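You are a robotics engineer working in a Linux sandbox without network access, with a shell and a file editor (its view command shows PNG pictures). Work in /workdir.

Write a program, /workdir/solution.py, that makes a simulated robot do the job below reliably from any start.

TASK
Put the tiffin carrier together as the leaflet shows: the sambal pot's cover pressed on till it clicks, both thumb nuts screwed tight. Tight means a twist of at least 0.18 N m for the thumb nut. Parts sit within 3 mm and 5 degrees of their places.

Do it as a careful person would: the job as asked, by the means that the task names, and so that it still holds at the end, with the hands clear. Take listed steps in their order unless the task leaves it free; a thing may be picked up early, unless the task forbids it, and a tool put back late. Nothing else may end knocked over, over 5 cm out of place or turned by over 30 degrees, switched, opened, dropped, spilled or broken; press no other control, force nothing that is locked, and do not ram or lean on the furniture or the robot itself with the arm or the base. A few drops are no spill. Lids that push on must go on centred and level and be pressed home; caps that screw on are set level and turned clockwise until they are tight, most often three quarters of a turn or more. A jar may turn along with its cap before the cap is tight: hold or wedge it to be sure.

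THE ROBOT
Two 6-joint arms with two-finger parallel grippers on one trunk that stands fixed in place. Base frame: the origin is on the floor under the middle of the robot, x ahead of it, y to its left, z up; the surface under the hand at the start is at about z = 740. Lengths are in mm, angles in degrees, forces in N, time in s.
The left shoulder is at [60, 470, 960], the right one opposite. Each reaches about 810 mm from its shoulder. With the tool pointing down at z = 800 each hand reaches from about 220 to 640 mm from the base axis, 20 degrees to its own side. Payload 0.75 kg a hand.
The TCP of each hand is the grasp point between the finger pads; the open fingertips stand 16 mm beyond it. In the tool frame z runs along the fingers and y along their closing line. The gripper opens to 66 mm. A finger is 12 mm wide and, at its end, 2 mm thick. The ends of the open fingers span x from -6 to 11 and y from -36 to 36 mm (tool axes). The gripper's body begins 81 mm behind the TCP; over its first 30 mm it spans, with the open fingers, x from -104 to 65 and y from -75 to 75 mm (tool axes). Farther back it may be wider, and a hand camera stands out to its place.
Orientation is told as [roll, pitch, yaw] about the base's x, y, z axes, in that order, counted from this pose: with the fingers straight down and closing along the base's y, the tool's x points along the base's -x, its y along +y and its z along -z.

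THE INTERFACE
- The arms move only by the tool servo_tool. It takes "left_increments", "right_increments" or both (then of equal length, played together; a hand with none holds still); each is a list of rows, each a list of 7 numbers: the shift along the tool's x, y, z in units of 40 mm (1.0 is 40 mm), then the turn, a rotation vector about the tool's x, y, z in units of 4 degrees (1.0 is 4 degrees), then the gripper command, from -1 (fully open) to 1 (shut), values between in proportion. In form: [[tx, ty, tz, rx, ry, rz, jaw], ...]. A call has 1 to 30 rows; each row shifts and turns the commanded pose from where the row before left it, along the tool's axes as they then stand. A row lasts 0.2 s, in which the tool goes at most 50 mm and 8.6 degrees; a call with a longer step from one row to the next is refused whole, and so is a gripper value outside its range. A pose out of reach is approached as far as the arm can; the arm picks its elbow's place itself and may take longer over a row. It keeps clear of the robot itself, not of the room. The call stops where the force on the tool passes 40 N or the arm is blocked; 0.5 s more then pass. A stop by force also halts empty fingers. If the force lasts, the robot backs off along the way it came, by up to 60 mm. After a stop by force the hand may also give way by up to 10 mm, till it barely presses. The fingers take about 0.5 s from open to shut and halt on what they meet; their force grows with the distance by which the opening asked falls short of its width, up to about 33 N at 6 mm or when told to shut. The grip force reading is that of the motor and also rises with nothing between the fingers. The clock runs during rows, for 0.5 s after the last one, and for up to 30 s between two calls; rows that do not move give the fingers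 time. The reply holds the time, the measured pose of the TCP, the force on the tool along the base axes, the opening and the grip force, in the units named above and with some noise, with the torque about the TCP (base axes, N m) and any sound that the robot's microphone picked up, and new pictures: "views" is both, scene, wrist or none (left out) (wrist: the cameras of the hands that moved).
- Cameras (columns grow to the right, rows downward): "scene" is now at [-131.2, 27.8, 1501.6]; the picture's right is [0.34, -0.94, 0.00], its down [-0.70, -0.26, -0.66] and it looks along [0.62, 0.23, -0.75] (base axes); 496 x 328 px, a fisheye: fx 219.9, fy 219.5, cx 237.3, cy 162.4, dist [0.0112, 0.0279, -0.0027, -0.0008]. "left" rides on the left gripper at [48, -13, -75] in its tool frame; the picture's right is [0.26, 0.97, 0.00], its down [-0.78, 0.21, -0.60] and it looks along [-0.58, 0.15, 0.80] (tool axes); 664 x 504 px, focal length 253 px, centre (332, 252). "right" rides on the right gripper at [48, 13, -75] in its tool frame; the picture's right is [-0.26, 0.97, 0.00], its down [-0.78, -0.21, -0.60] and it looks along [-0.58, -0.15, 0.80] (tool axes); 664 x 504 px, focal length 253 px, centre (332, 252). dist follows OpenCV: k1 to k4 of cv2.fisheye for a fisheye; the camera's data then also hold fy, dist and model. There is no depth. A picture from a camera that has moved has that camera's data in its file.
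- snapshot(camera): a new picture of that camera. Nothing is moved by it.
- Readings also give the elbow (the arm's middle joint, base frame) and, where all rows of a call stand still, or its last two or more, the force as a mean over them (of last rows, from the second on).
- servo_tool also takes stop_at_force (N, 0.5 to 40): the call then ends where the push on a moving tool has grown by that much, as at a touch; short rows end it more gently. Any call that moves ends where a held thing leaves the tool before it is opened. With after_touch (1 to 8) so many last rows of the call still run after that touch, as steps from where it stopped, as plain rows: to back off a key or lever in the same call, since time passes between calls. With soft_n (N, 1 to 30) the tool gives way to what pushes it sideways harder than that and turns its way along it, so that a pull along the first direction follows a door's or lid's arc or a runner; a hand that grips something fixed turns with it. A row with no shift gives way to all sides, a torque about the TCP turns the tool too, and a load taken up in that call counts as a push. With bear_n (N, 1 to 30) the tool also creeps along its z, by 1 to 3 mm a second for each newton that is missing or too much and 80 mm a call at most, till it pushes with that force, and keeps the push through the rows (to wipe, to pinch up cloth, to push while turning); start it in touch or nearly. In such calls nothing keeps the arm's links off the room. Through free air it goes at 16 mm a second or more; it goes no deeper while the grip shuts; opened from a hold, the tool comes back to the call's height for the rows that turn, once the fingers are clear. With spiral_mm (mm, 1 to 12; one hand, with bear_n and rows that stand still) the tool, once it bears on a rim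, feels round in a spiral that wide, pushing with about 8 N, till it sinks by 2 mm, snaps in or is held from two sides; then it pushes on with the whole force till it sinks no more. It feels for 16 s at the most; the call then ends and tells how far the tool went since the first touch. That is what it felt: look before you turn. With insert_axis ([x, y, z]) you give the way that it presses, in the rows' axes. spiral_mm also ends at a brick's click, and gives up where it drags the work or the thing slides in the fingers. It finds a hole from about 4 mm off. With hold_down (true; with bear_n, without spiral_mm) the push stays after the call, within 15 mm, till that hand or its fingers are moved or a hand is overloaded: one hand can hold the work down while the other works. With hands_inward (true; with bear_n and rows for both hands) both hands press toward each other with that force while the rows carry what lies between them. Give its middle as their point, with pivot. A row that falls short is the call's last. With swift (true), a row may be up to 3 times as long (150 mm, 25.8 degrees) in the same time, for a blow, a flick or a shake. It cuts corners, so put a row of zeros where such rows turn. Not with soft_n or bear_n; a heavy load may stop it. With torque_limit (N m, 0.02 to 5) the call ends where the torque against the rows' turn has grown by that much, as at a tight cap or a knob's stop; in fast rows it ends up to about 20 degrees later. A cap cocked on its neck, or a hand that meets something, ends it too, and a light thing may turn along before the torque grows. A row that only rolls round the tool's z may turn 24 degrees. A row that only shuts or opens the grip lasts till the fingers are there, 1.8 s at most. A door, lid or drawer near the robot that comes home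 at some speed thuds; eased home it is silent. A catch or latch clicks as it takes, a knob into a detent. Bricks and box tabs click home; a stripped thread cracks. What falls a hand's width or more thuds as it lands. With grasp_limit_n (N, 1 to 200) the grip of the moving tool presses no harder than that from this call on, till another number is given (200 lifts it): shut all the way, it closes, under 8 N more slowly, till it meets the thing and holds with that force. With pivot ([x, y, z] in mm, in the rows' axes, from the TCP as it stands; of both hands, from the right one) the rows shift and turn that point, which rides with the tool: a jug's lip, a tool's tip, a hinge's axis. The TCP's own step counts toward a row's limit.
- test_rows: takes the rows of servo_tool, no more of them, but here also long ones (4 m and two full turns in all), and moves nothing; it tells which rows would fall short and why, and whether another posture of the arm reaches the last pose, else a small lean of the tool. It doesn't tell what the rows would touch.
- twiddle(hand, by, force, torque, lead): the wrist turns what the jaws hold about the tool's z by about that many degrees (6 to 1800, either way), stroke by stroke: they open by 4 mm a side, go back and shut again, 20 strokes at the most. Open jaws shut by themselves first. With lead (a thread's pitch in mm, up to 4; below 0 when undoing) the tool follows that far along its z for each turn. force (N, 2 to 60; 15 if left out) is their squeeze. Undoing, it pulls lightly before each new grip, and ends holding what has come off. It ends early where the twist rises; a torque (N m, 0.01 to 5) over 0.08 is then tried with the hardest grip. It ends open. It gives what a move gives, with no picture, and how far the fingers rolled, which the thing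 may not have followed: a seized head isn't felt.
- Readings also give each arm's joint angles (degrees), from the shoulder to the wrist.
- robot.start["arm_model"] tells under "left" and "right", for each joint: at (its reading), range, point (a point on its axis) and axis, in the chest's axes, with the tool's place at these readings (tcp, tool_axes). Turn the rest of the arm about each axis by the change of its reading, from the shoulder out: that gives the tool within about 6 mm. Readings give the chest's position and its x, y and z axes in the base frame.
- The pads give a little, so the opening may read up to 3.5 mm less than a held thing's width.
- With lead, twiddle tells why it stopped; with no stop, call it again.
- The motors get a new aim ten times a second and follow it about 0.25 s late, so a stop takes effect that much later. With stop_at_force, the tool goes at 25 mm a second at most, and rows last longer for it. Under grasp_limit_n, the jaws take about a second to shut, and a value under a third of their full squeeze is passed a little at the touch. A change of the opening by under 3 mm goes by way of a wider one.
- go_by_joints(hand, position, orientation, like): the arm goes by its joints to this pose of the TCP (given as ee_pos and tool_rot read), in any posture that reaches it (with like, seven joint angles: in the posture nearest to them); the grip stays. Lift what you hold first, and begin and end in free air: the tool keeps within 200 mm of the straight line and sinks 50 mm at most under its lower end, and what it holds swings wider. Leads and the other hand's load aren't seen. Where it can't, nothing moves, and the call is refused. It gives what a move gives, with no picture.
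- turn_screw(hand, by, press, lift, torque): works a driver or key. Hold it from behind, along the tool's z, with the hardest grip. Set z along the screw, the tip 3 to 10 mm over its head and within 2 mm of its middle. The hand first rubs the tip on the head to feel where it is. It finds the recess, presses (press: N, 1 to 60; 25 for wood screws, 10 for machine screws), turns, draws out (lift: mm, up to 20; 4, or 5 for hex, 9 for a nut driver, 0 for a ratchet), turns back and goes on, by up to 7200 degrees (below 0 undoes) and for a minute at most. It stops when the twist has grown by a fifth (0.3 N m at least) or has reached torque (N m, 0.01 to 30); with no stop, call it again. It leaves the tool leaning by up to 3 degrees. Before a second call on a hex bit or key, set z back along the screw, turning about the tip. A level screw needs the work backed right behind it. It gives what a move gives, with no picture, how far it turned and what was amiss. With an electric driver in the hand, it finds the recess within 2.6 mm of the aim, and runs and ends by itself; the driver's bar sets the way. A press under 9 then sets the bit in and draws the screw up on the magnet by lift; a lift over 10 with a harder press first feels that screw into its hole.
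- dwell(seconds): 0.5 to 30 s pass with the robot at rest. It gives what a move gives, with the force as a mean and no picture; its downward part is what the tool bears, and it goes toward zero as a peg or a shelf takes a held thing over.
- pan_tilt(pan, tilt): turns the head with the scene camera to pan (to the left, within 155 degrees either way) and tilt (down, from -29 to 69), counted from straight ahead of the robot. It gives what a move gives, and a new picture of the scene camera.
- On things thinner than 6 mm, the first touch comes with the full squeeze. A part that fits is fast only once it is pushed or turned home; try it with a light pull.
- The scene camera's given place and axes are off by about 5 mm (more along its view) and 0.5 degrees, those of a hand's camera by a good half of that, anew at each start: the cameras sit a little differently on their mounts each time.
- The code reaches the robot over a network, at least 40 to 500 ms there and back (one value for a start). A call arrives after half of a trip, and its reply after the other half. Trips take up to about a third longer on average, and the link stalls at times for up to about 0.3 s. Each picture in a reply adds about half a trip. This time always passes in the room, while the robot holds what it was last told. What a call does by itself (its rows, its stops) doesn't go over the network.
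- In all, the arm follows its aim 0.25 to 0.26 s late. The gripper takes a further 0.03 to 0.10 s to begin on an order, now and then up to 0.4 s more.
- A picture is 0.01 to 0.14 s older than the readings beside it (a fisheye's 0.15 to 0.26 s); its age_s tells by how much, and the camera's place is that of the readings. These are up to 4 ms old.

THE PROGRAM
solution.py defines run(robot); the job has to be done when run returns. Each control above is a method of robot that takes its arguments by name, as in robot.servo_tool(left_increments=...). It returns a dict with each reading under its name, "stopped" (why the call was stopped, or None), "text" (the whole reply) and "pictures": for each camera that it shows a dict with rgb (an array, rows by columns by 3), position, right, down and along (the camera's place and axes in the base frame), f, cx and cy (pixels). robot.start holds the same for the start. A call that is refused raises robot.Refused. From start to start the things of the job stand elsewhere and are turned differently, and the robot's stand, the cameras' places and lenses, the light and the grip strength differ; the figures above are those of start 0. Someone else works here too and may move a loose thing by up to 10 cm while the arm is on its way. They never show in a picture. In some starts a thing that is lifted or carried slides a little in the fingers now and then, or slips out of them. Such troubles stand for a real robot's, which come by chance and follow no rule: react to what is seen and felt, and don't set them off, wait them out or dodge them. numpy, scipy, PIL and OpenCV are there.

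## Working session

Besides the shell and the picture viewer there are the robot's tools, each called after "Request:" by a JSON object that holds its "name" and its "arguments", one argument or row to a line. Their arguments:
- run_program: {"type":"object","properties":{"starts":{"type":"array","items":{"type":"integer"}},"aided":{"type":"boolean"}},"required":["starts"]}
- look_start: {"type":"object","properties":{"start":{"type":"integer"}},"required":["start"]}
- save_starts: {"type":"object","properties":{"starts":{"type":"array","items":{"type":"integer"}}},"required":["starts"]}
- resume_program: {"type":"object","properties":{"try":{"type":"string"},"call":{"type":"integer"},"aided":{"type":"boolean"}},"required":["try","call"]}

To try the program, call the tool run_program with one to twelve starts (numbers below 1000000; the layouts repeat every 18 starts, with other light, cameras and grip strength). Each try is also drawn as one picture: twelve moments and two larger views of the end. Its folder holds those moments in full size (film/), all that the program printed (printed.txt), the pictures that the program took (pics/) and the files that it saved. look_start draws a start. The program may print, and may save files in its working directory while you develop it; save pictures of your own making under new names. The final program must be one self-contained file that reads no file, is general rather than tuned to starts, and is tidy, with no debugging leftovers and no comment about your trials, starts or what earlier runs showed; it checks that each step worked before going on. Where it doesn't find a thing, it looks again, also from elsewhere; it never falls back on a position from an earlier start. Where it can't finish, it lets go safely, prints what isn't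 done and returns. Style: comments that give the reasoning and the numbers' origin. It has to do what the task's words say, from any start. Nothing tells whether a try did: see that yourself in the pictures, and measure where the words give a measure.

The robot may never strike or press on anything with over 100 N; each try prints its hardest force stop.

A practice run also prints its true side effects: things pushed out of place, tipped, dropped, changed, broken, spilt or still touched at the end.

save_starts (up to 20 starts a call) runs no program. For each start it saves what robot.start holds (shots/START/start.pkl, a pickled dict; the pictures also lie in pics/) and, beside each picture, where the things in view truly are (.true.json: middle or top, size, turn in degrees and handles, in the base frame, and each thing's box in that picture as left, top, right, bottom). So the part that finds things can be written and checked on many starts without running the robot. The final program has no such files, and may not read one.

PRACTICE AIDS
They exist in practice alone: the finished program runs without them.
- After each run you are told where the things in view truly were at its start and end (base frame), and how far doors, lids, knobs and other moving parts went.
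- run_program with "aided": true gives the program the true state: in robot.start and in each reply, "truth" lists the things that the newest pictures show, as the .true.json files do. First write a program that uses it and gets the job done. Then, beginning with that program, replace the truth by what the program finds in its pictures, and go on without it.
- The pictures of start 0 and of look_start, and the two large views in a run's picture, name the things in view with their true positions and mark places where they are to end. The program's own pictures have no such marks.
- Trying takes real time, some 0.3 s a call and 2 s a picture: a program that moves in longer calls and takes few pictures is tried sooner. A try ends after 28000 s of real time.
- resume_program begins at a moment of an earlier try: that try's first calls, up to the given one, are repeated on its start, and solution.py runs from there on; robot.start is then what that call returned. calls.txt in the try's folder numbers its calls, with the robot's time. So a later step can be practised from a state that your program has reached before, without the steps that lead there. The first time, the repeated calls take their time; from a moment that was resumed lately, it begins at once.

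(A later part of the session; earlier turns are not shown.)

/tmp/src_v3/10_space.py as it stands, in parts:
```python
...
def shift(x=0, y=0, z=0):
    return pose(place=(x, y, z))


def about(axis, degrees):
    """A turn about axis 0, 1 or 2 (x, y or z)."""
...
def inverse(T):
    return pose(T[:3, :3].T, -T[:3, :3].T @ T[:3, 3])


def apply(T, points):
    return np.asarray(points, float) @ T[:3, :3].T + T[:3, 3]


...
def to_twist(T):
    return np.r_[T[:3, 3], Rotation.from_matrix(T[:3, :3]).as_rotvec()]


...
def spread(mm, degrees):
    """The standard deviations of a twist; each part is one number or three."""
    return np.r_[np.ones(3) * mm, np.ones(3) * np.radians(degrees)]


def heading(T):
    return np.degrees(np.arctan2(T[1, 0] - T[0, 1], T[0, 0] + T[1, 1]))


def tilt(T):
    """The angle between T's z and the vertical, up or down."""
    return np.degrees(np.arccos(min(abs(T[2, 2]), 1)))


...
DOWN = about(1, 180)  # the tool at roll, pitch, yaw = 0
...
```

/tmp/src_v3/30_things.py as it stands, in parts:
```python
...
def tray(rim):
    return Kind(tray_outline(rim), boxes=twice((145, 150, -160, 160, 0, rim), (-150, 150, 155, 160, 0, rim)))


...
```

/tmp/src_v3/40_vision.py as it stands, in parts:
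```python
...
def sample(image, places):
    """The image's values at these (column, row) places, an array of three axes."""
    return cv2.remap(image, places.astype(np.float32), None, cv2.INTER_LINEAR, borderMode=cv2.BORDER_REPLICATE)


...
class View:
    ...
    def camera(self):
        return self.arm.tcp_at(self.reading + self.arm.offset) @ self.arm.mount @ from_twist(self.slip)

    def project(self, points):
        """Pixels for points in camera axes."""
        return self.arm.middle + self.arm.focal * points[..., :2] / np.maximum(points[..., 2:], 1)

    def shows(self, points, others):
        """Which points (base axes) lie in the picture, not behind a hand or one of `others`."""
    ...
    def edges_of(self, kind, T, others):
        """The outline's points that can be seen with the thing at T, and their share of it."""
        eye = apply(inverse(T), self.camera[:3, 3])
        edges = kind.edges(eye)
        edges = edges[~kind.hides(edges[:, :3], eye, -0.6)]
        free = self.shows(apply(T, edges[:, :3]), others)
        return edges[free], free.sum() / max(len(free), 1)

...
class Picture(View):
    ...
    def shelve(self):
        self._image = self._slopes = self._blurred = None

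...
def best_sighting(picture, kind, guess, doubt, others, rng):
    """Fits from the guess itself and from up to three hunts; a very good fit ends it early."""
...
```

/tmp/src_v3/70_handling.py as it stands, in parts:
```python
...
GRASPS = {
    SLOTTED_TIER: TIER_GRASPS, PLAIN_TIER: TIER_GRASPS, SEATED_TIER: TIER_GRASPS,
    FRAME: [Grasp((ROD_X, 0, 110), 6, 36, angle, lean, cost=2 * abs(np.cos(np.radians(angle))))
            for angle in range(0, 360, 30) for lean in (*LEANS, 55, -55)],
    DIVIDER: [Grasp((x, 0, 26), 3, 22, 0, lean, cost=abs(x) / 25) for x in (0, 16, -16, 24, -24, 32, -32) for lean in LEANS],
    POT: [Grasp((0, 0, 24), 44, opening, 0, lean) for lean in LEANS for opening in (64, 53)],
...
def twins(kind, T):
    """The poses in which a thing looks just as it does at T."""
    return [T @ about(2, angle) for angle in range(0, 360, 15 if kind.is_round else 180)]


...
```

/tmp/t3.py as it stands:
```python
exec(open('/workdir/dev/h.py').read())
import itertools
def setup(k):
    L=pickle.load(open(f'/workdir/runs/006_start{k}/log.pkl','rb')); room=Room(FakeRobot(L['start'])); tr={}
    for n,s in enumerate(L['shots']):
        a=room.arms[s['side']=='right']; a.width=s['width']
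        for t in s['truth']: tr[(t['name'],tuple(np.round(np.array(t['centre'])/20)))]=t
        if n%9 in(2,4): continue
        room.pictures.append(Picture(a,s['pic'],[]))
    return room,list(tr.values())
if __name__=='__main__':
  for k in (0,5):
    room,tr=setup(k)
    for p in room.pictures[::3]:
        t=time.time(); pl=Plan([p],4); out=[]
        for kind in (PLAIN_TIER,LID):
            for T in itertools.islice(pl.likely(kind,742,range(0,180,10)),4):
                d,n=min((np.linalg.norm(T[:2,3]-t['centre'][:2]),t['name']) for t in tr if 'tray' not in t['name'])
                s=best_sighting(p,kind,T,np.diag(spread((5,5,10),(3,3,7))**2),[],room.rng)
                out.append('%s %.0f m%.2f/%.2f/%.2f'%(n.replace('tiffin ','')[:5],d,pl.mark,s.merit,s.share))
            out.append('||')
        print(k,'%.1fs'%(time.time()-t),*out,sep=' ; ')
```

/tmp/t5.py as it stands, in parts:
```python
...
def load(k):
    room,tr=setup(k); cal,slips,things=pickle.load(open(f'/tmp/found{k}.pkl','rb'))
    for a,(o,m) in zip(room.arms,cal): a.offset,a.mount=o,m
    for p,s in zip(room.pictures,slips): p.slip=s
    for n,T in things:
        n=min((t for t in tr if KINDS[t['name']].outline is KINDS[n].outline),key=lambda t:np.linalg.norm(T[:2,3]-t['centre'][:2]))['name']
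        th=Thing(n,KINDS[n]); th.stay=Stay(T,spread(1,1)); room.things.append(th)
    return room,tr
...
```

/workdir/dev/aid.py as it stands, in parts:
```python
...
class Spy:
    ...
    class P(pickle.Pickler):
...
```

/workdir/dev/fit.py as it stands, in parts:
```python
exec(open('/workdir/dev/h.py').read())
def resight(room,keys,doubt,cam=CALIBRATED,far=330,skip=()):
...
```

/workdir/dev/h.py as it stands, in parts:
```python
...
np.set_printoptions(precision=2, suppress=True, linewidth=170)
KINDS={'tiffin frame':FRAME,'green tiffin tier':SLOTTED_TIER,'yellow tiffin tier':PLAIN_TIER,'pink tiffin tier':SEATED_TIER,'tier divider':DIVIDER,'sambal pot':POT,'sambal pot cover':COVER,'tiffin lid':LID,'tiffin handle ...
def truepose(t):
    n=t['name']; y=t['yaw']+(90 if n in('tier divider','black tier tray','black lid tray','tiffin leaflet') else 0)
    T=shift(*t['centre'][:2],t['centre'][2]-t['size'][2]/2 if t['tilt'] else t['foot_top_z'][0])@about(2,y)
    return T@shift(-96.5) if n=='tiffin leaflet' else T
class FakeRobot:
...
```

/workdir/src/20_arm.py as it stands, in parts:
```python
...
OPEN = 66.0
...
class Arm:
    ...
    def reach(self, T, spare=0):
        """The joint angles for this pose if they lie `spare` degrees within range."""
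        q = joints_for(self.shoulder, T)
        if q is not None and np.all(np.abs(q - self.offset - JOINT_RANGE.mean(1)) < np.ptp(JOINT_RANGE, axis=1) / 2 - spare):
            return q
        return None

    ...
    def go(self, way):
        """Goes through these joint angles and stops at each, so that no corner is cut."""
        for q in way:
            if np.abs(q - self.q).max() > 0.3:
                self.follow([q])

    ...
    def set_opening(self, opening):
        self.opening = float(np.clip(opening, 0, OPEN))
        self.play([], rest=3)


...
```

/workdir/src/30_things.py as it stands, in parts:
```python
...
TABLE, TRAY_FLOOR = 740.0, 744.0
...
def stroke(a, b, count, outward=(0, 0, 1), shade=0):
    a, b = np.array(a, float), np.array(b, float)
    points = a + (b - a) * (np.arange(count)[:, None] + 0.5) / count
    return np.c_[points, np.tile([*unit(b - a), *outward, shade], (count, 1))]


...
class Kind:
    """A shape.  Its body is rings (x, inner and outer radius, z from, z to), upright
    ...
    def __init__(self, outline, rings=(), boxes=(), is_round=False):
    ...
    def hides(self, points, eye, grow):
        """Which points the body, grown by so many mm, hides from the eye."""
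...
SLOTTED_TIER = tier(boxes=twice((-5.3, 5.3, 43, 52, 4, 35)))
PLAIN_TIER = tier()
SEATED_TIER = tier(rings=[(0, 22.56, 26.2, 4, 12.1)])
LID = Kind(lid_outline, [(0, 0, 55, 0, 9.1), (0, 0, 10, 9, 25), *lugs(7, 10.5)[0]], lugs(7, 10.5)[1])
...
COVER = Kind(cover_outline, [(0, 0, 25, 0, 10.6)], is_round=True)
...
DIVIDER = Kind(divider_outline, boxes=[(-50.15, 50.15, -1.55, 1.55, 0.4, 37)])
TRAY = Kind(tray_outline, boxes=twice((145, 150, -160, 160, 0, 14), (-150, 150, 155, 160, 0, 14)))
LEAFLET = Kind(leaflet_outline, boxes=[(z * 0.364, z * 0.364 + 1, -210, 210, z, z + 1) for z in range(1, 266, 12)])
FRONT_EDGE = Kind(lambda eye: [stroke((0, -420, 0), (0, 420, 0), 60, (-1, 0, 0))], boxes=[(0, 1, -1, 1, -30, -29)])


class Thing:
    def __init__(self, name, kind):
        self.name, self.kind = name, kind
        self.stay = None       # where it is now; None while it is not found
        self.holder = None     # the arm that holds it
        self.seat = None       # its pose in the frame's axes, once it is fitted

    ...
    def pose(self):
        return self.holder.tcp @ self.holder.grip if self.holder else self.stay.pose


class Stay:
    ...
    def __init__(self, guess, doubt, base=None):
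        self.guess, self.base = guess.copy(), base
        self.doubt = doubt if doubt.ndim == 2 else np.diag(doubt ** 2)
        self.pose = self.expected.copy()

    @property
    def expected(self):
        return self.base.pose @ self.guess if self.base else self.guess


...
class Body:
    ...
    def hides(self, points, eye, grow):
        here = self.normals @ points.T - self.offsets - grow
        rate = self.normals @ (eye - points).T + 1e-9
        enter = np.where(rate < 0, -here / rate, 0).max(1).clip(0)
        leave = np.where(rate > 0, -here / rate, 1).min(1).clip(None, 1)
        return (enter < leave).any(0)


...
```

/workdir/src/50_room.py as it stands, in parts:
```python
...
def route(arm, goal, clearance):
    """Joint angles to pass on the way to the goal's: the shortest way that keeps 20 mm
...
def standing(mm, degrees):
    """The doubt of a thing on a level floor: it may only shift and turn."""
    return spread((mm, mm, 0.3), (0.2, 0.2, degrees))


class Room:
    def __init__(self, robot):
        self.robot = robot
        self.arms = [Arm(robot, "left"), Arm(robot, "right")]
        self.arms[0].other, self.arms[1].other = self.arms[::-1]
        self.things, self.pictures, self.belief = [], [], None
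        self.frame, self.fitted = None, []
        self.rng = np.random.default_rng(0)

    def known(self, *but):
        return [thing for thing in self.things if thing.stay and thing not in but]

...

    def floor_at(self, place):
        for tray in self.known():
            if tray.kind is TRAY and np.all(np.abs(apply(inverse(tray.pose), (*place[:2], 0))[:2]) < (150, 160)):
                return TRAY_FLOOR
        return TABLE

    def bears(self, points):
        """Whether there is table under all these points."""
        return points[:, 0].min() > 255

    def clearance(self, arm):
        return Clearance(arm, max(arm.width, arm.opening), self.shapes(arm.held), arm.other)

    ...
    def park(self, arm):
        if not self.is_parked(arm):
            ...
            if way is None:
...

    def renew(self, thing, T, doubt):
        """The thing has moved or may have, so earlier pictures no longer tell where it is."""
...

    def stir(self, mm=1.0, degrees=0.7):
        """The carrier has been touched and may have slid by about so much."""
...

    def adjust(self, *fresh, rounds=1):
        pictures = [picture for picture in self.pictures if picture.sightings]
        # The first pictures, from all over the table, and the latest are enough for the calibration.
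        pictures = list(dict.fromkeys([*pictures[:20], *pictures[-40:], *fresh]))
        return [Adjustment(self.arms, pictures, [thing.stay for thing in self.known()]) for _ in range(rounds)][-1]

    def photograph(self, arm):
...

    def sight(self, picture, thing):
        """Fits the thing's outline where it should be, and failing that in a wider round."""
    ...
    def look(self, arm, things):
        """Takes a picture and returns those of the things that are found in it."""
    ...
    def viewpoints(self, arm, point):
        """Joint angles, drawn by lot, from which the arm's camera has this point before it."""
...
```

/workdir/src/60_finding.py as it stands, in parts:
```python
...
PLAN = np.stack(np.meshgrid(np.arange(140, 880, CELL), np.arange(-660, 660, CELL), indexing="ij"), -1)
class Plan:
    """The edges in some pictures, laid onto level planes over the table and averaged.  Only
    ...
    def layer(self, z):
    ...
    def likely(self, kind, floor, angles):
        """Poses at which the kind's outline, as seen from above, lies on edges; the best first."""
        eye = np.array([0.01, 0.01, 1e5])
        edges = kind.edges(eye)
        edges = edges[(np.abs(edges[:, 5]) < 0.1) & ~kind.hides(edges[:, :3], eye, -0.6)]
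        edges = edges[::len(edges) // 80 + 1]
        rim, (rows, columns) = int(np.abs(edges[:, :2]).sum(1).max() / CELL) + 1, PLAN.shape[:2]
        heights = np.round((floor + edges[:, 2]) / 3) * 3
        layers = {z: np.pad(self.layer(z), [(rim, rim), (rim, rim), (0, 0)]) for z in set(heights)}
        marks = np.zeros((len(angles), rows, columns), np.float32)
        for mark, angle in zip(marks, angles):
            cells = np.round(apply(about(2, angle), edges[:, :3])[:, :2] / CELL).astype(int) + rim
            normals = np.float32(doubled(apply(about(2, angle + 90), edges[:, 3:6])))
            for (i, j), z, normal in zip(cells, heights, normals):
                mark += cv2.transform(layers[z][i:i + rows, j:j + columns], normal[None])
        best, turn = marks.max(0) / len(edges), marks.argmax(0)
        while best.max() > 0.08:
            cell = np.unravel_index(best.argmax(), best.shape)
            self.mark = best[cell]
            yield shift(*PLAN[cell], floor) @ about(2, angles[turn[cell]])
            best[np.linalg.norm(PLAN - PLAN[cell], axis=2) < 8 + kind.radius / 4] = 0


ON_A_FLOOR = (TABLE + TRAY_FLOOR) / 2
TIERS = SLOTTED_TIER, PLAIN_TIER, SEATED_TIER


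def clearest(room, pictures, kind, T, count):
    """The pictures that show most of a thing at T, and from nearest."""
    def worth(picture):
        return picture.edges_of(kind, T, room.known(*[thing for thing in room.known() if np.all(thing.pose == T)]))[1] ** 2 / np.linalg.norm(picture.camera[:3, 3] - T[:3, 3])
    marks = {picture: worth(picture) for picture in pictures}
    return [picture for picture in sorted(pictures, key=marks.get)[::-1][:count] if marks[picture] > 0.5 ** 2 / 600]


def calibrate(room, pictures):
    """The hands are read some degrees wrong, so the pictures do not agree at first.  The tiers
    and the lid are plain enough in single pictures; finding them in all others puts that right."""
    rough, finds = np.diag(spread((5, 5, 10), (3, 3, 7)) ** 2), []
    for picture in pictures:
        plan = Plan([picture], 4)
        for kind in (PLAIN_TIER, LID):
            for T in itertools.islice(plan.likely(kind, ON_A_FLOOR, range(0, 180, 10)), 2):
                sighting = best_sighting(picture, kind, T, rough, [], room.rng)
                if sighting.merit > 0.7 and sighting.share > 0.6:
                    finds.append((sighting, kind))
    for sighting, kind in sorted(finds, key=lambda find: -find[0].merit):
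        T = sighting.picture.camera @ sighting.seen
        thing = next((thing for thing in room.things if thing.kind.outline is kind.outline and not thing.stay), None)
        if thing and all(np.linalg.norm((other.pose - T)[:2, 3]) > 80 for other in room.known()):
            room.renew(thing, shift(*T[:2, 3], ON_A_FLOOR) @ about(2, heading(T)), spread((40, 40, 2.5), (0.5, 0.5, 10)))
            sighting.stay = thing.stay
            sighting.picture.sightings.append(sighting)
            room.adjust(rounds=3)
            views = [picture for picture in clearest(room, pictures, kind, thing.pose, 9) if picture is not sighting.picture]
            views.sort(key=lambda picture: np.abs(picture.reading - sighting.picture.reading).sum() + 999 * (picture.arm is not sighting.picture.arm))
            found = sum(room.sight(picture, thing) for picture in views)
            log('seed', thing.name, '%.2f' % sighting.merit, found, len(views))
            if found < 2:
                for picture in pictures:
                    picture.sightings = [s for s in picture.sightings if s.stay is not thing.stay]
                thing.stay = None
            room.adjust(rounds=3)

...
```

```bash
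cd /workdir; cp -r src /tmp/src_v4; grep -m2 snapshot runs/018_start2/text.txt | cut -c1-500; grep -h "heard" runs/01[678]*/log.txt | cut -c1-200 | sort | uniq -c | sort -rn | head -12; grep -h "in hand at\|^SEAT" runs/01[678]*/log.txt | cut -c1-110 | head -70
```

```text
577 snapshot taken
579 snapshot taken
      1 TEXT 543 ['heard: snap']
      1 TEXT 409 ['heard: snap']
   in hand at [-0.13 -2.22  0.3  -0.13 -1.5  -0.32]
SEAT green tiffin tier [ 0.81  0.86 -0.95  0.24 -0.3  -1.71] true [336.0, 2.0, 770.0] yaw 34.0 tilt 0 | est [3
   in hand at [-1.35  0.11 -0.59 -1.34 -0.82  0.23]
SEAT green tiffin tier [-0.85 -0.99 -1.81 -0.38  0.53  0.06] true [351.0, -6.0, 770.0] yaw 134.0 tilt 0 | est 
   in hand at [-3.1   3.13 -0.31 -3.08  2.97  1.67]
SEAT green tiffin tier [-0.84  0.96  0.62  0.07 -0.26  0.24] true [334.0, -19.0, 770.0] yaw 157.0 tilt 0 | est
   in hand at [-1.28 -1.86  1.09 -1.28 -1.95  1.51]
SEAT tier divider [ 0.05  1.66 -0.13  3.7   0.19  0.17] true [334.0, -20.0, 768.0] yaw -23.0 tilt 0 | est [331
   in hand at [ 1.11 -0.65  1.27  1.11 -0.77  1.37]
SEAT yellow tiffin tier [ 0.57 -1.21  0.54 -0.2   0.03 -0.02] true [333.0, -18.0, 816.0] yaw 157.0 tilt 0 | es
   in hand at [-0.61  0.01  0.46 -0.61 -0.17  0.56]
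SEAT pink tiffin tier [ 0.51 -0.27  0.05  0.12 -0.37 -0.19] true [333.0, -17.0, 862.0] yaw 157.0 tilt 0 | est 
   in hand at [-1.01 -0.57  1.23]
SEAT sambal pot [ 0.06 -0.34 -0.19 -0.43 -0.02 -0.02] true [333.0, -18.0, 857.0] yaw -22.0 tilt 0 | est [333.3
   in hand at [-0.41  0.94 -0.08]
SEAT sambal pot cover [-0.33  0.91  0.69 -1.09  1.17  0.02] true [333.0, -17.0, 871.0] yaw -99.0 tilt 0 | est 
SEAT sambal pot cover [-0.21  1.14 -1.54  0.14  0.2   0.05] true [333.0, -17.0, 870.0] yaw -98.0 tilt 0 | est 
   in hand at [-0.11 -0.47  0.15 -0.11 -0.32  0.06]
SEAT tiffin lid [-0.76  0.12 -0.62 -0.02  0.12  0.03] true [333.0, -18.0, 894.0] yaw 157.0 tilt 0 | est [333.2
   in hand at [ 1.03  0.63  0.01  1.03  0.69 -0.04]
SEAT tiffin handle [ 0.74  0.38  0.18  0.24  0.45 -0.23] true [334.0, -18.0, 918.0] yaw -23.0 tilt 0 | est [33
   in hand at [ 0.2  -0.14  0.06  0.2  -0.3   0.23]
SEAT green tiffin tier [ 1.23 -0.43 -0.2   0.51 -0.41 -0.09] true [335.0, -3.0, 770.0] yaw 35.0 tilt 0 | est [
   in hand at [ 0.01 -2.06  0.73  0.01 -1.86  0.59]
SEAT green tiffin tier [ 1.16 -2.52 -0.12  0.24 -0.29  2.49] true [330.0, -2.0, 770.0] yaw 38.0 tilt 0 | est [
   in hand at [2.18 0.4  2.15 2.18 0.18 1.19]
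SEAT tier divider [ 0.11 -0.39  0.45 -0.89 -0.58  0.05] true [330.0, -1.0, 768.0] yaw -143.0 tilt 0 | est [328
   in hand at [ 0.78 -0.97 -0.53  0.78 -0.77 -0.62]
SEAT yellow tiffin tier [ 0.16  0.57 -0.27 -0.12  0.11 -0.59] true [325.0, 4.0, 816.0] yaw -145.0 tilt 0 | est
   in hand at [-0.57 -0.56  0.06 -0.57 -0.22  0.16]
SEAT pink tiffin tier [-0.3  -0.2  -0.34 -0.13  0.27 -0.25] true [326.0, 3.0, 862.0] yaw -145.0 tilt 0 | est [
   in hand at [-0.36 -1.54  0.61]
SEAT sambal pot [ 0.12 -0.97  0.36 -0.13 -0.3   0.22] true [327.0, 1.0, 857.0] yaw 20.0 tilt 0 | est [327.5   
   in hand at [-1.74 -0.03  0.11]
SEAT sambal pot cover [-1.01  0.52 -0.22  0.08  0.48  0.03] true [325.0, 1.0, 871.0] yaw -139.0 tilt 0 | est [
SEAT sambal pot cover [-0.93  0.82 -1.49 -0.17  0.08 -0.25] true [325.0, 1.0, 870.0] yaw -139.0 tilt 0 | est [
   in hand at [ 0.79  1.42 -0.17  0.79  1.16 -0.23]
SEAT tiffin lid [-0.2   0.31 -0.86 -0.13 -0.22  0.49] true [325.0, 3.0, 894.0] yaw 36.0 tilt 0 | est [325.6   
   in hand at [1.11 0.38 0.5  1.11 0.64 0.08]
SEAT tiffin handle [ 0.44  0.07 -0.19  0.25 -0.31 -0.33] true [326.0, 3.0, 918.0] yaw -145.0 tilt 0 | est [326
   in hand at [-0.34 -0.49  0.27 -0.34 -0.27  0.2 ]
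SEAT green tiffin tier [ 0.59  0.4  -1.71  0.53 -0.18 -0.16] true [332.0, -2.0, 770.0] yaw 35.0 tilt 0 | est [
   in hand at [-0.01 -0.9   0.34 -0.01 -0.79  0.31]
SEAT green tiffin tier [-0.4  -0.58 -0.5   0.51 -0.14 -0.11] true [328.0, 4.0, 770.0] yaw 35.0 tilt 0 | est [3
SEAT thumb nut [-0.5  -0.01  0.85  0.79  1.91 -0.17] true [270.0, 10.0, 907.0] yaw 44.0 tilt 0 | est [270.3   
SEAT thumb nut [ 0.09 -0.4  -0.33 -0.32  0.18  0.09] true [398.0, -46.0, 908.0] yaw 115.0 tilt 0 | est [397.1 
```

```bash
cd /workdir; cat > /tmp/t7.py <<'E'
import os; os.environ['OPENBLAS_NUM_THREADS']='1'
exec(open('/tmp/t5.py').read())
for k in range(12):
    room,tr=load(k); plan=Plan(room.pictures,2.5); L=plan.layer(740); out=[]
    xs=PLAN[:,0,0]; ys=PLAN[0,:,1]; J=np.where(np.abs(ys)<420)[0]; best=np.zeros(len(xs)); ang=np.zeros(len(xs))
    for a in np.arange(-6,6.1,.5):
        for i in range(0,75):
            ii=np.clip(np.round(i+ys[J]*np.tan(np.radians(a))/CELL).astype(int),0,None); m=L[ii,J,0].mean()
            if m>best[i]: best[i],ang[i]=m,a
    pk=[i for i in range(1,74) if best[i]>=best[max(i-4,0):i+5].max()]; pk.sort(key=lambda i:-best[i])
    print(k,' | '.join('%.0f %.1f %.2f'%(xs[i],ang[i],best[i]) for i in pk[:4]),'trays',[np.round(t['centre'][:2]) for t in tr if 'tray' in t['name']],'leaf',[np.round(t['centre'][:2]) for t in tr if 'leaf' in t['name']])
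E
python3 /tmp/t7.py; COL=1 python3 /tmp/t5.py | head -3
```

```text
0 268 0.5 0.63 | 310 -5.5 0.35 | 288 3.5 0.35 | 145 0.5 0.19 trays [array([490., 286.]), array([ 500., -330.])] leaf [array([780., -40.])]
1 215 1.0 0.56 | 295 2.0 0.41 | 280 4.5 0.38 | 260 -5.5 0.32 trays [array([460., 254.]), array([ 450., -330.])] leaf [array([730., -40.])]
2 272 0.5 0.58 | 288 3.5 0.38 | 150 0.0 0.21 | 195 -6.0 0.04 trays [array([464., 347.]), array([ 492., -275.])] leaf [array([780.,  -4.])]
3 218 0.5 0.50 | 238 4.0 0.47 | 265 -1.0 0.42 | 145 1.0 0.21 trays [array([412., 260.]), array([ 430., -354.])] leaf [array([732.,  -9.])]
4 220 0.0 0.57 | 298 -1.0 0.44 | 238 3.0 0.32 | 262 -6.0 0.31 trays [array([445., 267.]), array([ 456., -324.])] leaf [array([731., -53.])]
5 222 -0.5 0.45 | 265 -3.5 0.40 | 312 -3.0 0.25 | 150 0.0 0.16 trays [array([442., 407.]), array([ 425., -160.])] leaf [array([726., 120.])]
6 220 -0.5 0.51 | 290 0.0 0.38 | 258 5.5 0.33 | 238 2.5 0.31 trays [array([451., 249.]), array([ 440., -342.])] leaf [array([733.,  -6.])]
7 272 0.5 0.58 | 318 6.0 0.35 | 152 0.5 0.18 trays [array([503., 346.]), array([ 488., -317.])] leaf [array([781.,  45.])]
8 225 0.0 0.47 | 242 3.0 0.44 | 155 0.0 0.18 trays [array([409., 292.]), array([ 430., -317.])] leaf [array([729.,   4.])]
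9 232 -1.0 0.42 | 202 4.5 0.33 | 172 -0.5 0.27 | 318 5.0 0.11 trays [array([378., 296.]), array([ 386., -312.])] leaf [array([677., -15.])]
10 228 0.0 0.46 | 300 -1.0 0.45 | 260 5.5 0.34 | 242 3.0 0.30 trays [array([441., 336.]), array([ 450., -280.])] leaf [array([730.,  10.])]
11 230 0.0 0.45 | 290 0.0 0.39 | 262 5.0 0.36 | 158 0.0 0.25 trays [array([435., 277.]), array([ 432., -295.])] leaf [array([711., -67.])]
0 green [-0.03  0.21] pink  [ 0.11 -0.01] pot [0.03 0.03] pot c [0.84 0.46] thumb [0.28 0.73] thumb [0.35 0.81] tier  [1.1  0.19] lid [-0.04  0.08] yello [0.19 0.79]
1 green [-0.09  0.26] pink  [0.21 0.08] pot [0.33 0.46] pot c [0.96 0.53] thumb [0.39 0.87] thumb [0.39 0.61] tier  [1.16 0.27] lid [0.06 0.16] yello [0.21 0.61]
2 green [-0.13  0.23] pink  [0.3  0.16] pot [0.18 0.13] pot c [1.3  0.24] thumb [0.46 0.76] thumb [0.32 0.69] tier  [1.18 0.24] lid [0.08 0.13] yello [0.2 0.8]
```

```bash
cd /workdir; python3 - <<'E'
import re
def sub(f,a,b,n=1):
    s=open(f).read(); assert s.count(a)>=1,(f,a); open(f,'w').write(s.replace(a,b) if n==0 else s.replace(a,b,n))
T='src/30_things.py'
sub(T,'''FRONT_EDGE = Kind(lambda eye: [stroke((0, -420, 0), (0, 420, 0), 60, (-1, 0, 0))], boxes=[(0, 1, -1, 1, -30, -29)])
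''','')
sub(T,'''    def __init__(self, name, kind):
        self.name, self.kind = name, kind
        self.stay = None       # where it is now; None while it is not found
''','''    def __init__(self, name, kind):
        self.name, self.kind = name, kind
        self.stay = None       # where it is now; None while it is not found
        self.hints = []        # poses at which to look for it first, should it be lost
''')
sub(T,'''        self.guess, self.base = guess.copy(), base
        self.doubt = doubt if doubt.ndim == 2 else np.diag(doubt ** 2)
        self.pose = self.expected.copy()
''','''        self.base = base
        self.expect(guess, doubt)
        self.pose = self.expected.copy()

    def expect(self, guess, doubt):
        self.guess, self.doubt = guess.copy(), doubt if doubt.ndim == 2 else np.diag(doubt ** 2)
''')
R='src/50_room.py'
sub(R,'''        self.things, self.pictures, self.belief = [], [], None
        self.frame, self.fitted = None, []
        self.rng = np.random.default_rng(0)
''','''        self.things, self.pictures, self.belief = list(things), [], None
        self.front = None      # the x of the table's front edge
        self.site = None       # where the carrier is to be built
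        self.frame, self.fitted = None, []   # the carrier as far as it is built
        self.rng = np.random.default_rng(0)
''')
sub(R,"def __init__(self, robot):\n        self.robot = robot\n        self.arms","def __init__(self, robot, things):\n        self.robot = robot\n        self.arms")
sub(R,'''    def bears(self, points):
        """Whether there is table under all these points."""
        return points[:, 0].min() > 255
''','''    def footing(self, kind, T, mm, degrees):
        """The guess and the doubt for a thing that rests at about T.  It stands level on the
        floor there, unless it is so near to a tray's rim that it may lean on it."""
        floor, points = self.floor_at(T[:3, 3]), apply(T, kind.points)
        leans = any(cdist(apply(tray.pose, TRAY.points), points).min() < 9 for tray in self.known() if tray.kind is TRAY)
        if leans or abs(T[2, 3] - floor) > 7 or tilt(T) > 4:
            return T, spread((mm, mm, 2), (1.5, 1.5, degrees))
        return shift(*T[:2, 3], floor) @ about(2, heading(T)), standing(mm, degrees)
''')
sub(R,"*pictures[:20], *pictures[-40:]","*pictures[:26], *pictures[-36:]")
s=open('src/60_finding.py').read()
s=s[:s.index("ON_A_FLOOR =")].replace("            self.mark = best[cell]\n","")
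s=s.replace('''            best[np.linalg.norm(PLAN - PLAN[cell], axis=2) < 8 + kind.radius / 4] = 0
''','''            best[np.linalg.norm(PLAN - PLAN[cell], axis=2) < 8 + kind.radius / 4] = 0

    def front_edge(self):
        """The x of the table's edge: the nearest long line along y that is almost as clear as any.
        Whatever else may be taken for it lies on the table, so a mistake is on the safe side."""
        lines = self.layer(TABLE)[PLAN[:, 0, 0] < 340][:, np.abs(PLAN[0, :, 1]) < 420, 0]
        marks = cv2.dilate(lines, np.ones((5, 1))).mean(1)   # the table may stand a little askew
        return PLAN[np.argmax(marks > 0.8 * marks.max()) + 2, 0, 0]
''')
s+='''ON_A_FLOOR = (TABLE + TRAY_FLOOR) / 2
# Colours as log(red / green) and log(green / blue), taken from pictures under several lights.
TINTS = {SLOTTED_TIER: (-0.1, 0.24), PLAIN_TIER: (0.2, 0.7), SEATED_TIER: (0.24, 0.07)}
RED = 0.65   # by the first of those figures the divider and the cover lie over 0.8, all else under 0.5
# From these poses an arm sees its half of the table: x, y to its own side, z, and turns about z, y and x.
OUTLOOKS = np.array([(330, 300, 1010, 0, 0, 0), (430, 300, 1010, 0, -5, 0), (420, 430, 1000, -90, 5, 0),
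                     (440, 280, 1000, -90, -12, 0), (400, 150, 1010, -50, -12, 0), (330, 110, 1010, 0, 0, -15),
                     (480, 130, 1020, 0, -15, -15)])


def look_around(room):
    """Pictures of the whole table; after the first time, from poses that differ by lot."""
    pictures, stray = [], np.array([40, 40, 15, 25, 8, 8]) * bool(room.pictures)
    for arm in room.arms:
        room.park(arm.other)
        arm.set_opening(OPEN)
        for outlook in OUTLOOKS + stray * room.rng.uniform(-1, 1, OUTLOOKS.shape):
            x, y, z, yaw, lean, roll = outlook * [1, arm.sign, 1, arm.sign, 1, arm.sign]
            q = arm.reach(shift(x, y, z) @ about(2, yaw) @ about(1, lean) @ about(0, roll) @ DOWN)
            way = None if q is None else route(arm, q, room.clearance(arm))
            if way:
                arm.go(way)
                pictures.append(room.photograph(arm))
        room.park(arm)
    return pictures


def clearest(pictures, kind, T, others, count):
    """The pictures that show most of a thing at T, and from nearest: at least half of it from 600 mm."""
    marks = {picture: picture.edges_of(kind, T, others)[1] ** 2 / np.linalg.norm(picture.camera[:3, 3] - T[:3, 3])
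             for picture in pictures}
    return [picture for picture in sorted(pictures, key=marks.get)[::-1][:count] if marks[picture] > 0.5 ** 2 / 600]


def tint(pictures, kind, T):
    """The colour of a thing's body at T, between its foot and its rim."""
    points, colours = kind.points[np.abs(kind.points[:, 2] / kind.height - 0.51) < 0.36], [np.zeros((1, 3))]
    for picture in pictures:
        front = apply(T, points[~kind.hides(points, apply(inverse(T), picture.camera[:3, 3]), -0.3)])
        front = front[picture.shows(front, [])]
        if len(front):
            colours.append(sample(picture.rgb, picture.project(apply(inverse(picture.camera), front))[None])[0])
    return np.median(-np.diff(np.log(np.vstack(colours) + 4.0)), axis=0)


def calibrate(room, pictures):
    """The hands are read some degrees wrong, so the pictures do not agree at first.  The tiers
    and the lid are plain enough in single pictures; finding them in all others puts that right."""
    rough, finds = np.diag(spread((5, 5, 10), (3, 3, 7)) ** 2), []
    for picture in pictures:
        plan = Plan([picture], 4)
        for kind in (PLAIN_TIER, LID):
            for T in itertools.islice(plan.likely(kind, ON_A_FLOOR, range(0, 180, 10)), 2):
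                sighting = best_sighting(picture, kind, T, rough, [], room.rng)
                if sighting.merit > 0.7 and sighting.share > 0.6:
                    finds.append((sighting, kind))
    for first, kind in sorted(finds, key=lambda find: -find[0].merit):
        T = first.picture.camera @ first.seen
        thing = next((thing for thing in room.things if thing.kind.outline is kind.outline and not thing.stay), None)
        if thing and all(np.linalg.norm((other.pose - T)[:2, 3]) > 80 for other in room.known()):
            room.renew(thing, shift(*T[:2, 3], ON_A_FLOOR) @ about(2, heading(T)), spread((40, 40, 2.5), (0.5, 0.5, 10)))
            first.stay = thing.stay
            first.picture.sightings.append(first)
            room.adjust(rounds=3)
            # Pictures taken in much the same posture are wrong in the same way, so they come first.
            views = sorted(clearest(pictures, kind, thing.pose, room.known(thing), 9), key=lambda view: (
                view.arm is not first.picture.arm, np.abs(view.reading - first.picture.reading).sum()))
            if sum(room.sight(view, thing) for view in views if view is not first.picture) < 2:
                for picture in pictures:
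                    picture.sightings = [s for s in picture.sightings if s.stay is not thing.stay]
                thing.stay = None
            room.adjust(rounds=3)


def find_furniture(room, plan):
    """The table's edge, the trays and the leaflet, which all stand about square to the robot."""
    room.front = plan.front_edge()
    for kind, name, count in ((TRAY, "tray", 2), (LEAFLET, "leaflet", 1)):
        places = []
        for T in plan.likely(kind, TABLE, np.arange(-24, 24, 1.5)):
            if all(np.linalg.norm((T - other)[:2, 3]) > 290 for other in places):
                places.append(T)
                room.things.append(Thing(name, kind))
                room.renew(room.things[-1], T, standing(4, 1))
            if len(places) == count:
                break
    # Now it is known which floor each thing stands on.
    for thing in room.known():
        if thing.kind in GRASPS:
            thing.stay.expect(*room.footing(thing.kind, thing.pose, 40, 10))
    room.adjust(rounds=3)


def best_place(room, plan, kind, hints, floors):
    """Tries an outline at the hints and at the likeliest free places on these floors.
    Returns the pose on which several pictures agree best, or None if they agree on none."""
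    others = room.known()
    taken = cKDTree(np.vstack([apply(other.pose, other.kind.points) for other in others] + [[0, 0, 0]]))
    angles, body = [0] if kind.is_round else range(0, 180, 5), kind.points[kind.points[:, 2] > 8]

    def free(floor):
        places = itertools.islice(plan.likely(kind, floor, angles), 60)
        return itertools.islice((T for T in places if np.mean(taken.query(apply(T, body))[0] < 6) < 0.25), 6)

    best, most, doubt = None, 0.56, np.diag(spread((2.5, 2.5, 3), (1.5, 1.5, 3)) ** 2)
    for T in itertools.chain(hints, *map(free, floors)):
        views = clearest(plan.pictures, kind, T, others, 4)
        if kind in (DIVIDER, COVER) and tint(views, kind, T)[0] < RED:
            continue
        merits = [best_sighting(view, kind, T, doubt, others, room.rng).merit for view in views]
        mark = sum(sorted(np.clip(merits, 0, 1))[-3:]) / np.clip(len(views), 2, 3)
        log('   place', T[:3, 3], 'mark %.2f' % mark, len(views))
        if mark > most:
            best, most = T, mark
        if most > 0.8:
            break
    return best


def search(room, plan, thing):
    """A lost thing may be on the table, on a tray, or on top of the carrier."""
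    floors = [ON_A_FLOOR] + [top.pose[2, 3] + (9 if top.kind is LID else 4) for top in room.top() if thing.kind.radius < 60]
    log('search', thing.name)
    T = best_place(room, plan, thing.kind, thing.hints, floors)
    if T is not None:
        room.renew(thing, T, spread((4, 4, 3), (1, 1, 5)))
        for picture in clearest(plan.pictures, thing.kind, T, room.known(thing), 4):
            room.sight(picture, thing)
        room.adjust(rounds=2)
        thing.stay.expect(*room.footing(thing.kind, thing.pose, 10, 10))


def find_carrier(room, plan):
    """Finds the carrier again by its uppermost big part."""
    top = (room.top() or [room.frame])[0]
    before, seat = top.pose, inverse(room.frame.pose) @ top.pose
    stays = {thing: thing.stay for thing in [room.frame, *room.fitted]}
    for thing in stays:
        thing.stay = None
    T = best_place(room, plan, top.kind, [before], [before[2, 3]])
    for thing, stay in stays.items():
        thing.stay = stay
    if T is not None:
        T = min(twins(top.kind, T), key=lambda twin: np.abs(twin - before)[:3, :3].sum())
        room.frame.stay.pose = T @ inverse(seat)
        room.stir(4, 4)
        for picture in clearest(plan.pictures, top.kind, top.pose, room.known(top), 4):
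            room.sight(picture, top)


def tell_apart(tiers, pictures):
    """The tiers have one outline; the stays of those just found are dealt out by colour."""
    stays = [tier.stay for tier in tiers]
    tints = {stay: tint(clearest(pictures, PLAIN_TIER, stay.pose, [], 5), PLAIN_TIER, stay.pose) for stay in stays if stay}
    order = min(itertools.permutations(stays), key=lambda order: sum(
        np.sum((tints[stay] - TINTS[tier.kind]) ** 2) for tier, stay in zip(tiers, order) if stay))
    for tier, stay in zip(tiers, order):
        tier.stay = stay


def survey(room):
    """Finds all things anew, and looks up to three times for any that are missing."""
    for thing in room.known(room.frame, *room.fitted):
        if thing.kind in GRASPS:
            thing.hints, thing.stay = [thing.pose, *thing.hints[-3:]], None
    for again in range(3):
        lost = [thing for thing in room.things if not thing.stay]
        pictures = look_around(room)
        if room.front is None:
            calibrate(room, pictures)
            if len(room.known()) < 2:
                continue
            find_furniture(room, Plan(pictures, 3))
        plan = Plan(pictures, 2.5)
        if room.frame and not again:
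            find_carrier(room, plan)
        for thing in lost:
            if not thing.stay:
                search(room, plan, thing)
        tell_apart([thing for thing in lost if thing.kind in TINTS], pictures)
        room.adjust(rounds=3)
        for picture in pictures:
            picture.shelve()
        log('SURVEY', room.front, *['\\n  %s %s' % (thing.name, truth(room, thing) if thing.stay else 'LOST') for thing in room.things])
        if len(room.known()) == len(room.things):
            return


def refine(room):
    """Close pictures with the wrist turned in many ways tell how each camera sits on its hand."""
    big = [thing for thing in room.known() if thing.kind in (*TINTS, LID)]
    for arm in room.arms:
        mark = min(big, key=lambda thing: np.linalg.norm(thing.pose[:2, 3] - (380, 220 * arm.sign)))
        choices, taken = list(itertools.islice(room.viewpoints(arm, mark.pose[:3, 3]), 40)), [arm.q]
        for _ in range(5):
            taken.append(max(choices + [arm.q], key=lambda q: min(np.linalg.norm((q - old) * [1, 1, 1, 1, 1, 0.6]) for old in taken)))
        for q in sorted(taken[1:], key=lambda q: q[5]):
            way = route(arm, q, room.clearance(arm))
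            if way:
                arm.go(way)
                room.look(arm, big)
        room.park(arm)
    log('REFINED', *['\\n  %s %s' % (thing.name, truth(room, thing)) for thing in big], *['\\n  %s' % np.r_[a.offset, to_twist(inverse(a.told_mount) @ a.mount)[:3]] for a in room.arms])
'''
open('src/60_finding.py','w').write(s)
sub(R,'''    def floor_at(self, place):''','''    def top(self):
        """The carrier's uppermost tier or its lid, which shows well, in a list of one or none."""
        return [thing for thing in self.fitted if thing.kind.outline in (tier_outline, lid_outline)][-1:]

    def floor_at(self, place):''')
E
cat > /tmp/t8.py <<'E'
import os; os.environ['OPENBLAS_NUM_THREADS']='1'
exec(open('/workdir/dev/h.py').read()); cv2.setNumThreads(1)
V=int(os.environ.get('V',0))
def log(*a):
    if a[0]=='SURVEY' or (V and a[0]!='   look'): print(*a) if V else None
def near(th):
    c=apply(th.pose,(0,0,th.kind.height/2)); return min(np.linalg.norm(c-t['centre']) if th.kind in GRASPS else np.linalg.norm((truepose(t)-th.pose)[:2,3]) for t in tr if KINDS[t['name']] is th.kind)
truth=lambda room,th:'%.1f'%near(th)
for k in map(int,sys.argv[1].split(',')):
    L=pickle.load(open(f'/workdir/runs/006_start{k}/log.pkl','rb')); tr={}; t0=time.time(); P=[]
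    room=Room(FakeRobot(L['start']),[Thing(n,KINDS[n]) for n in ['green tiffin tier','yellow tiffin tier','pink tiffin tier','tiffin lid','tiffin frame','tiffin handle','tier divider','sambal pot','sambal pot cover','thumb nut','thumb nut']])
    for n,s in enumerate(L['shots']):
        a=room.arms[s['side']=='right']; a.width=s['width']
        for t in s['truth']: tr[(t['name'],tuple(np.round(np.array(t['centre'])/20)))]=t
        if n%9 not in(2,4): P.append(Picture(a,s['pic'],[]))
    tr=list(tr.values()); N=[0]
    def look_around(room):
        N[0]+=1
        if N[0]>1: raise Trouble
        room.pictures+=P; return P
    try: survey(room)
    except Trouble: pass
    print(k,'%.0fs'%(time.time()-t0),room.front,' '.join('%s:%s'%(th.name.replace('tiffin ','').replace('sambal pot c','c')[:4],truth(room,th) if th.stay else 'LOST') for th in room.things),flush=True)
E
(python3 /tmp/t8.py 0,1,2,3,4,5 > /tmp/o1 2>&1 & python3 /tmp/t8.py 6,7,8,9,10,11 > /tmp/o2 2>&1; wait); cat /tmp/o1 /tmp/o2
```

```text
0 45s 267.5 gree:4.6 yell:6.7 pink:6.4 lid:6.8 fram:5.9 hand:8.4 tier:5.9 samb:6.2 cove:7.8 thum:5.2 thum:LOST tray:10.3 tray:7.8 leaf:8.3
1 39s 217.5 gree:3.8 yell:5.2 pink:11.0 lid:13.2 fram:8.2 hand:12.9 tier:5.4 samb:6.5 cove:8.8 thum:10.1 thum:LOST tray:12.5 tray:2.9 leaf:8.3
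2 34s 270.0 gree:3.2 yell:3.3 pink:1.7 lid:0.9 fram:2.0 hand:2.1 tier:2.8 samb:2.4 cove:1.7 thum:1.2 thum:2.0 tray:7.4 tray:2.2 leaf:4.5
3 36s 220.0 gree:4.7 yell:6.1 pink:6.5 lid:7.4 fram:6.5 hand:9.3 tier:4.5 samb:7.3 cove:5.0 thum:4.8 thum:7.9 tray:10.0 tray:5.4 leaf:6.1
4 39s 217.5 gree:3.9 yell:4.4 pink:1.9 lid:2.2 fram:2.3 hand:2.0 tier:3.9 samb:3.8 cove:LOST thum:3.3 thum:2.2 tray:5.0 tray:7.2 leaf:1.3
5 34s 220.0 gree:3.2 yell:4.5 pink:2.9 lid:3.9 fram:2.9 hand:5.3 tier:2.9 samb:3.3 cove:3.9 thum:3.9 thum:2.3 tray:7.1 tray:4.9 leaf:2.0
6 41s 217.5 gree:4.6 yell:4.4 pink:2.6 lid:2.4 fram:3.0 hand:3.1 tier:3.7 samb:3.4 cove:3.0 thum:3.3 thum:4.7 tray:8.6 tray:4.9 leaf:3.1
7 38s 272.5 gree:5.4 yell:4.6 pink:1.7 lid:2.3 fram:3.0 hand:1.1 tier:4.3 samb:4.2 cove:2.9 thum:5.6 thum:1.3 tray:5.4 tray:3.5 leaf:3.9
8 32s 225.0 gree:4.0 yell:3.5 pink:4.3 lid:4.9 fram:4.1 hand:4.6 tier:3.4 samb:4.1 cove:4.2 thum:4.7 thum:LOST tray:5.1 tray:1.1 leaf:5.1
9 36s 230.0 gree:3.3 yell:4.3 pink:3.9 lid:5.9 fram:4.4 hand:5.8 tier:3.9 samb:4.0 cove:5.2 thum:4.7 thum:3.9 tray:1.6 tray:7.2 leaf:7.0
10 38s 227.5 gree:6.1 yell:6.2 pink:6.9 lid:7.4 fram:6.4 hand:6.9 tier:5.9 samb:6.3 cove:6.9 thum:6.3 thum:7.5 tray:7.1 tray:2.1 leaf:7.0
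11 37s 227.5 gree:8.2 yell:7.9 pink:5.8 lid:5.4 fram:7.3 hand:5.0 tier:8.2 samb:7.0 cove:7.0 thum:7.1 thum:6.2 tray:6.0 tray:5.0 leaf:8.0
```

```bash
cd /workdir; (V=1 python3 /tmp/t8.py 0,1 > /tmp/o1 2>&1 & V=1 python3 /tmp/t8.py 4,8 > /tmp/o2 2>&1; wait); cat /tmp/o1 /tmp/o2 | grep -A7 "search thumb\|search sambal pot cover" | grep -v "^  [a-z]" | cut -c1-80; python3 - <<'E'
import pickle
L=pickle.load(open('/tmp/layouts.pkl','rb'))
for k in (0,1,4,8): print(k,[(t['name'][:6],t['centre']) for t in L[k]])
E
```

```text
search sambal pot cover
   place [ 622.5 -100.   742. ] mark 0.95 4
search thumb nut
   place [ 310. -240.  742.] mark 0.81 4
search thumb nut
   place [ 715.  -102.5  742. ] mark 0.43 4
   place [705.    2.5 742. ] mark 0.48 4
   place [222.5 -87.5 742. ] mark 0.45 2
   place [ 802.5 -160.   742. ] mark 0.46 4
   place [177.5 210.  742. ] mark 0.15 2
   place [552.5 175.  742. ] mark 0.43 4
SURVEY 267.5 
--
search sambal pot cover
   place [ 307.5 -112.5  742. ] mark 0.96 4
search thumb nut
   place [ 267.5 -217.5  742. ] mark 0.85 4
search thumb nut
   place [302.5  42.5 742. ] mark 0.37 4
   place [840.  95. 742.] mark 0.39 4
   place [ 305.  -462.5  742. ] mark 0.27 4
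   place [657.5 -97.5 742. ] mark 0.42 4
   place [585.  392.5 742. ] mark 0.24 4
   place [ 735. -155.  742.] mark 0.37 4
SURVEY 217.5 
--
search sambal pot cover
search thumb nut
   place [325.  127.5 742. ] mark 0.92 4
search thumb nut
   place [ 320. -105.  742.] mark 0.92 4
SURVEY 217.5 
--
search sambal pot cover
   place [ 692.5 -282.5  742. ] mark 0.91 4
search thumb nut
   place [ 550. -310.  742.] mark 0.93 4
search thumb nut
   place [435.  167.5 742. ] mark 0.46 4
   place [ 547.5 -405.   742. ] mark 0.35 4
   place [340. 435. 742.] mark 0.16 2
   place [670.  -47.5 742. ] mark 0.51 4
   place [ 660.  -157.5  742. ] mark 0.24 4
   place [ 355.  -622.5  742. ] mark 0.30 2
SURVEY 225.0 
0 [('tiffin', [485.0, -21.0, 824.0]), ('green ', [394.0, 317.0, 770.0]), ('yellow', [583.0, 332.0, 770.0]), ('pink t', [445.0, -245.0, 769.0]), ('tier d', [423.0, 204.0, 762.0]), ('sambal', [555.0, 179.0, 759.0]), ('tiffin', [445.0, -405.0, 757.0]), ('tiffin', [637.0, -333.0, 769.0]), ('sambal', [628.0, -93.0, 746.0]), ('thumb ', [328.0, 175.0, 748.0]), ('thumb ', [313.0, -237.0, 748.0]), ('black ', [490.0, 286.0, 747.0]), ('black ', [500.0, -330.0, 745.0]), ('tiffin', [780.0, -40.0, 873.0])]
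1 [('tiffin', [489.0, -38.0, 824.0]), ('green ', [390.0, 331.0, 769.0]), ('yellow', [532.0, 315.0, 769.0]), ('pink t', [395.0, -245.0, 769.0]), ('tier d', [391.0, 173.0, 762.0]), ('sambal', [307.0, 37.0, 755.0]), ('tiffin', [362.0, -401.0, 757.0]), ('tiffin', [616.0, -328.0, 769.0]), ('sambal', [315.0, -112.0, 746.0]), ('thumb ', [624.0, 302.0, 748.0]), ('thumb ', [277.0, -218.0, 748.0]), ('black ', [460.0, 254.0, 747.0]), ('black ', [450.0, -330.0, 745.0]), ('tiffin', [730.0, -40.0, 873.0])]
4 [('tiffin', [431.0, -37.0, 824.0]), ('green ', [364.0, 316.0, 769.0]), ('yellow', [507.0, 315.0, 769.0]), ('pink t', [403.0, -237.0, 769.0]), ('tier d', [386.0, 178.0, 762.0]), ('sambal', [485.0, 166.0, 759.0]), ('tiffin', [438.0, -416.0, 757.0]), ('tiffin', [604.0, -440.0, 769.0]), ('sambal', [581.0, -197.0, 750.0]), ('thumb ', [329.0, 130.0, 752.0]), ('thumb ', [323.0, -106.0, 748.0]), ('black ', [445.0, 267.0, 747.0]), ('black ', [456.0, -324.0, 745.0]), ('tiffin', [731.0, -53.0, 873.0])]
8 [('tiffin', [369.0, -22.0, 824.0]), ('green ', [339.0, 357.0, 769.0]), ('yellow', [509.0, 383.0, 770.0]), ('pink t', [330.0, -237.0, 769.0]), ('tier d', [334.0, 217.0, 762.0]), ('sambal', [432.0, 163.0, 759.0]), ('tiffin', [386.0, -399.0, 757.0]), ('tiffin', [611.0, -380.0, 769.0]), ('sambal', [690.0, -283.0, 746.0]), ('thumb ', [520.0, 142.0, 752.0]), ('thumb ', [545.0, -310.0, 752.0]), ('black ', [409.0, 292.0, 747.0]), ('black ', [430.0, -317.0, 745.0]), ('tiffin', [729.0, 4.0, 873.0])]
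```

```bash
cd /workdir; python3 - <<'E'
f='src/60_finding.py'; s=open(f).read()
a="for other in others] + [[0, 0, 0]]))"; assert a in s
s=s.replace(a,"for other in others if other.kind in GRASPS] + [[0, 0, 0]]))")
a="""        places = itertools.islice(plan.likely(kind, floor, angles), 60)
"""; assert a in s
s=s.replace(a,"""        places = (T for T in itertools.islice(plan.likely(kind, floor, angles), 60) if T[0, 3] > room.front - 60)
""")
open(f,'w').write(s)
E
(python3 /tmp/t8.py 0,1,2,3,4,5 > /tmp/o1 2>&1 & python3 /tmp/t8.py 6,7,8,9,10,11 > /tmp/o2 2>&1; wait); cat /tmp/o1 /tmp/o2
```

```text
0 45s 267.5 gree:4.6 yell:6.7 pink:6.4 lid:6.8 fram:5.9 hand:8.4 tier:5.9 samb:6.2 cove:7.8 thum:3.9 thum:5.2 tray:10.3 tray:7.8 leaf:8.3
1 43s 217.5 gree:3.8 yell:5.2 pink:11.1 lid:13.3 fram:8.3 hand:13.1 tier:6.9 samb:6.4 cove:8.9 thum:10.3 thum:6.7 tray:12.5 tray:2.9 leaf:8.3
2 46s 270.0 gree:3.2 yell:3.3 pink:1.6 lid:1.0 fram:2.0 hand:2.2 tier:2.8 samb:2.4 cove:1.8 thum:1.2 thum:2.0 tray:7.4 tray:2.2 leaf:4.5
3 42s 220.0 gree:4.7 yell:6.1 pink:6.5 lid:7.4 fram:6.4 hand:9.2 tier:4.5 samb:7.2 cove:4.9 thum:4.7 thum:7.7 tray:10.0 tray:5.4 leaf:6.1
4 49s 217.5 gree:3.9 yell:4.4 pink:2.1 lid:2.4 fram:2.4 hand:2.2 tier:3.9 samb:3.8 cove:2.1 thum:3.4 thum:2.3 tray:5.0 tray:7.2 leaf:1.3
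5 41s 220.0 gree:3.3 yell:4.6 pink:2.9 lid:3.9 fram:3.0 hand:5.4 tier:3.0 samb:3.4 cove:4.0 thum:4.0 thum:2.6 tray:7.1 tray:4.9 leaf:2.0
6 46s 217.5 gree:4.6 yell:4.4 pink:2.6 lid:2.5 fram:3.1 hand:3.1 tier:3.7 samb:3.4 cove:3.1 thum:3.3 thum:4.8 tray:8.6 tray:4.9 leaf:3.1
7 43s 272.5 gree:5.4 yell:4.6 pink:1.6 lid:2.4 fram:2.9 hand:1.0 tier:4.2 samb:4.0 cove:2.9 thum:5.9 thum:1.2 tray:5.4 tray:3.5 leaf:3.9
8 41s 225.0 gree:4.1 yell:3.6 pink:4.4 lid:4.9 fram:4.2 hand:4.5 tier:3.5 samb:4.3 cove:4.1 thum:4.4 thum:4.7 tray:5.1 tray:1.1 leaf:5.1
9 42s 230.0 gree:3.3 yell:4.3 pink:3.9 lid:5.9 fram:4.4 hand:5.8 tier:3.9 samb:4.0 cove:5.2 thum:4.7 thum:3.9 tray:1.6 tray:7.2 leaf:7.0
10 50s 227.5 gree:6.1 yell:6.3 pink:6.8 lid:7.3 fram:6.5 hand:6.9 tier:5.9 samb:6.3 cove:7.0 thum:6.2 thum:7.4 tray:7.1 tray:2.1 leaf:7.0
11 42s 227.5 gree:8.3 yell:8.0 pink:5.8 lid:5.3 fram:7.3 hand:4.9 tier:8.2 samb:6.9 cove:7.0 thum:7.0 thum:6.1 tray:6.0 tray:5.0 leaf:8.0
```

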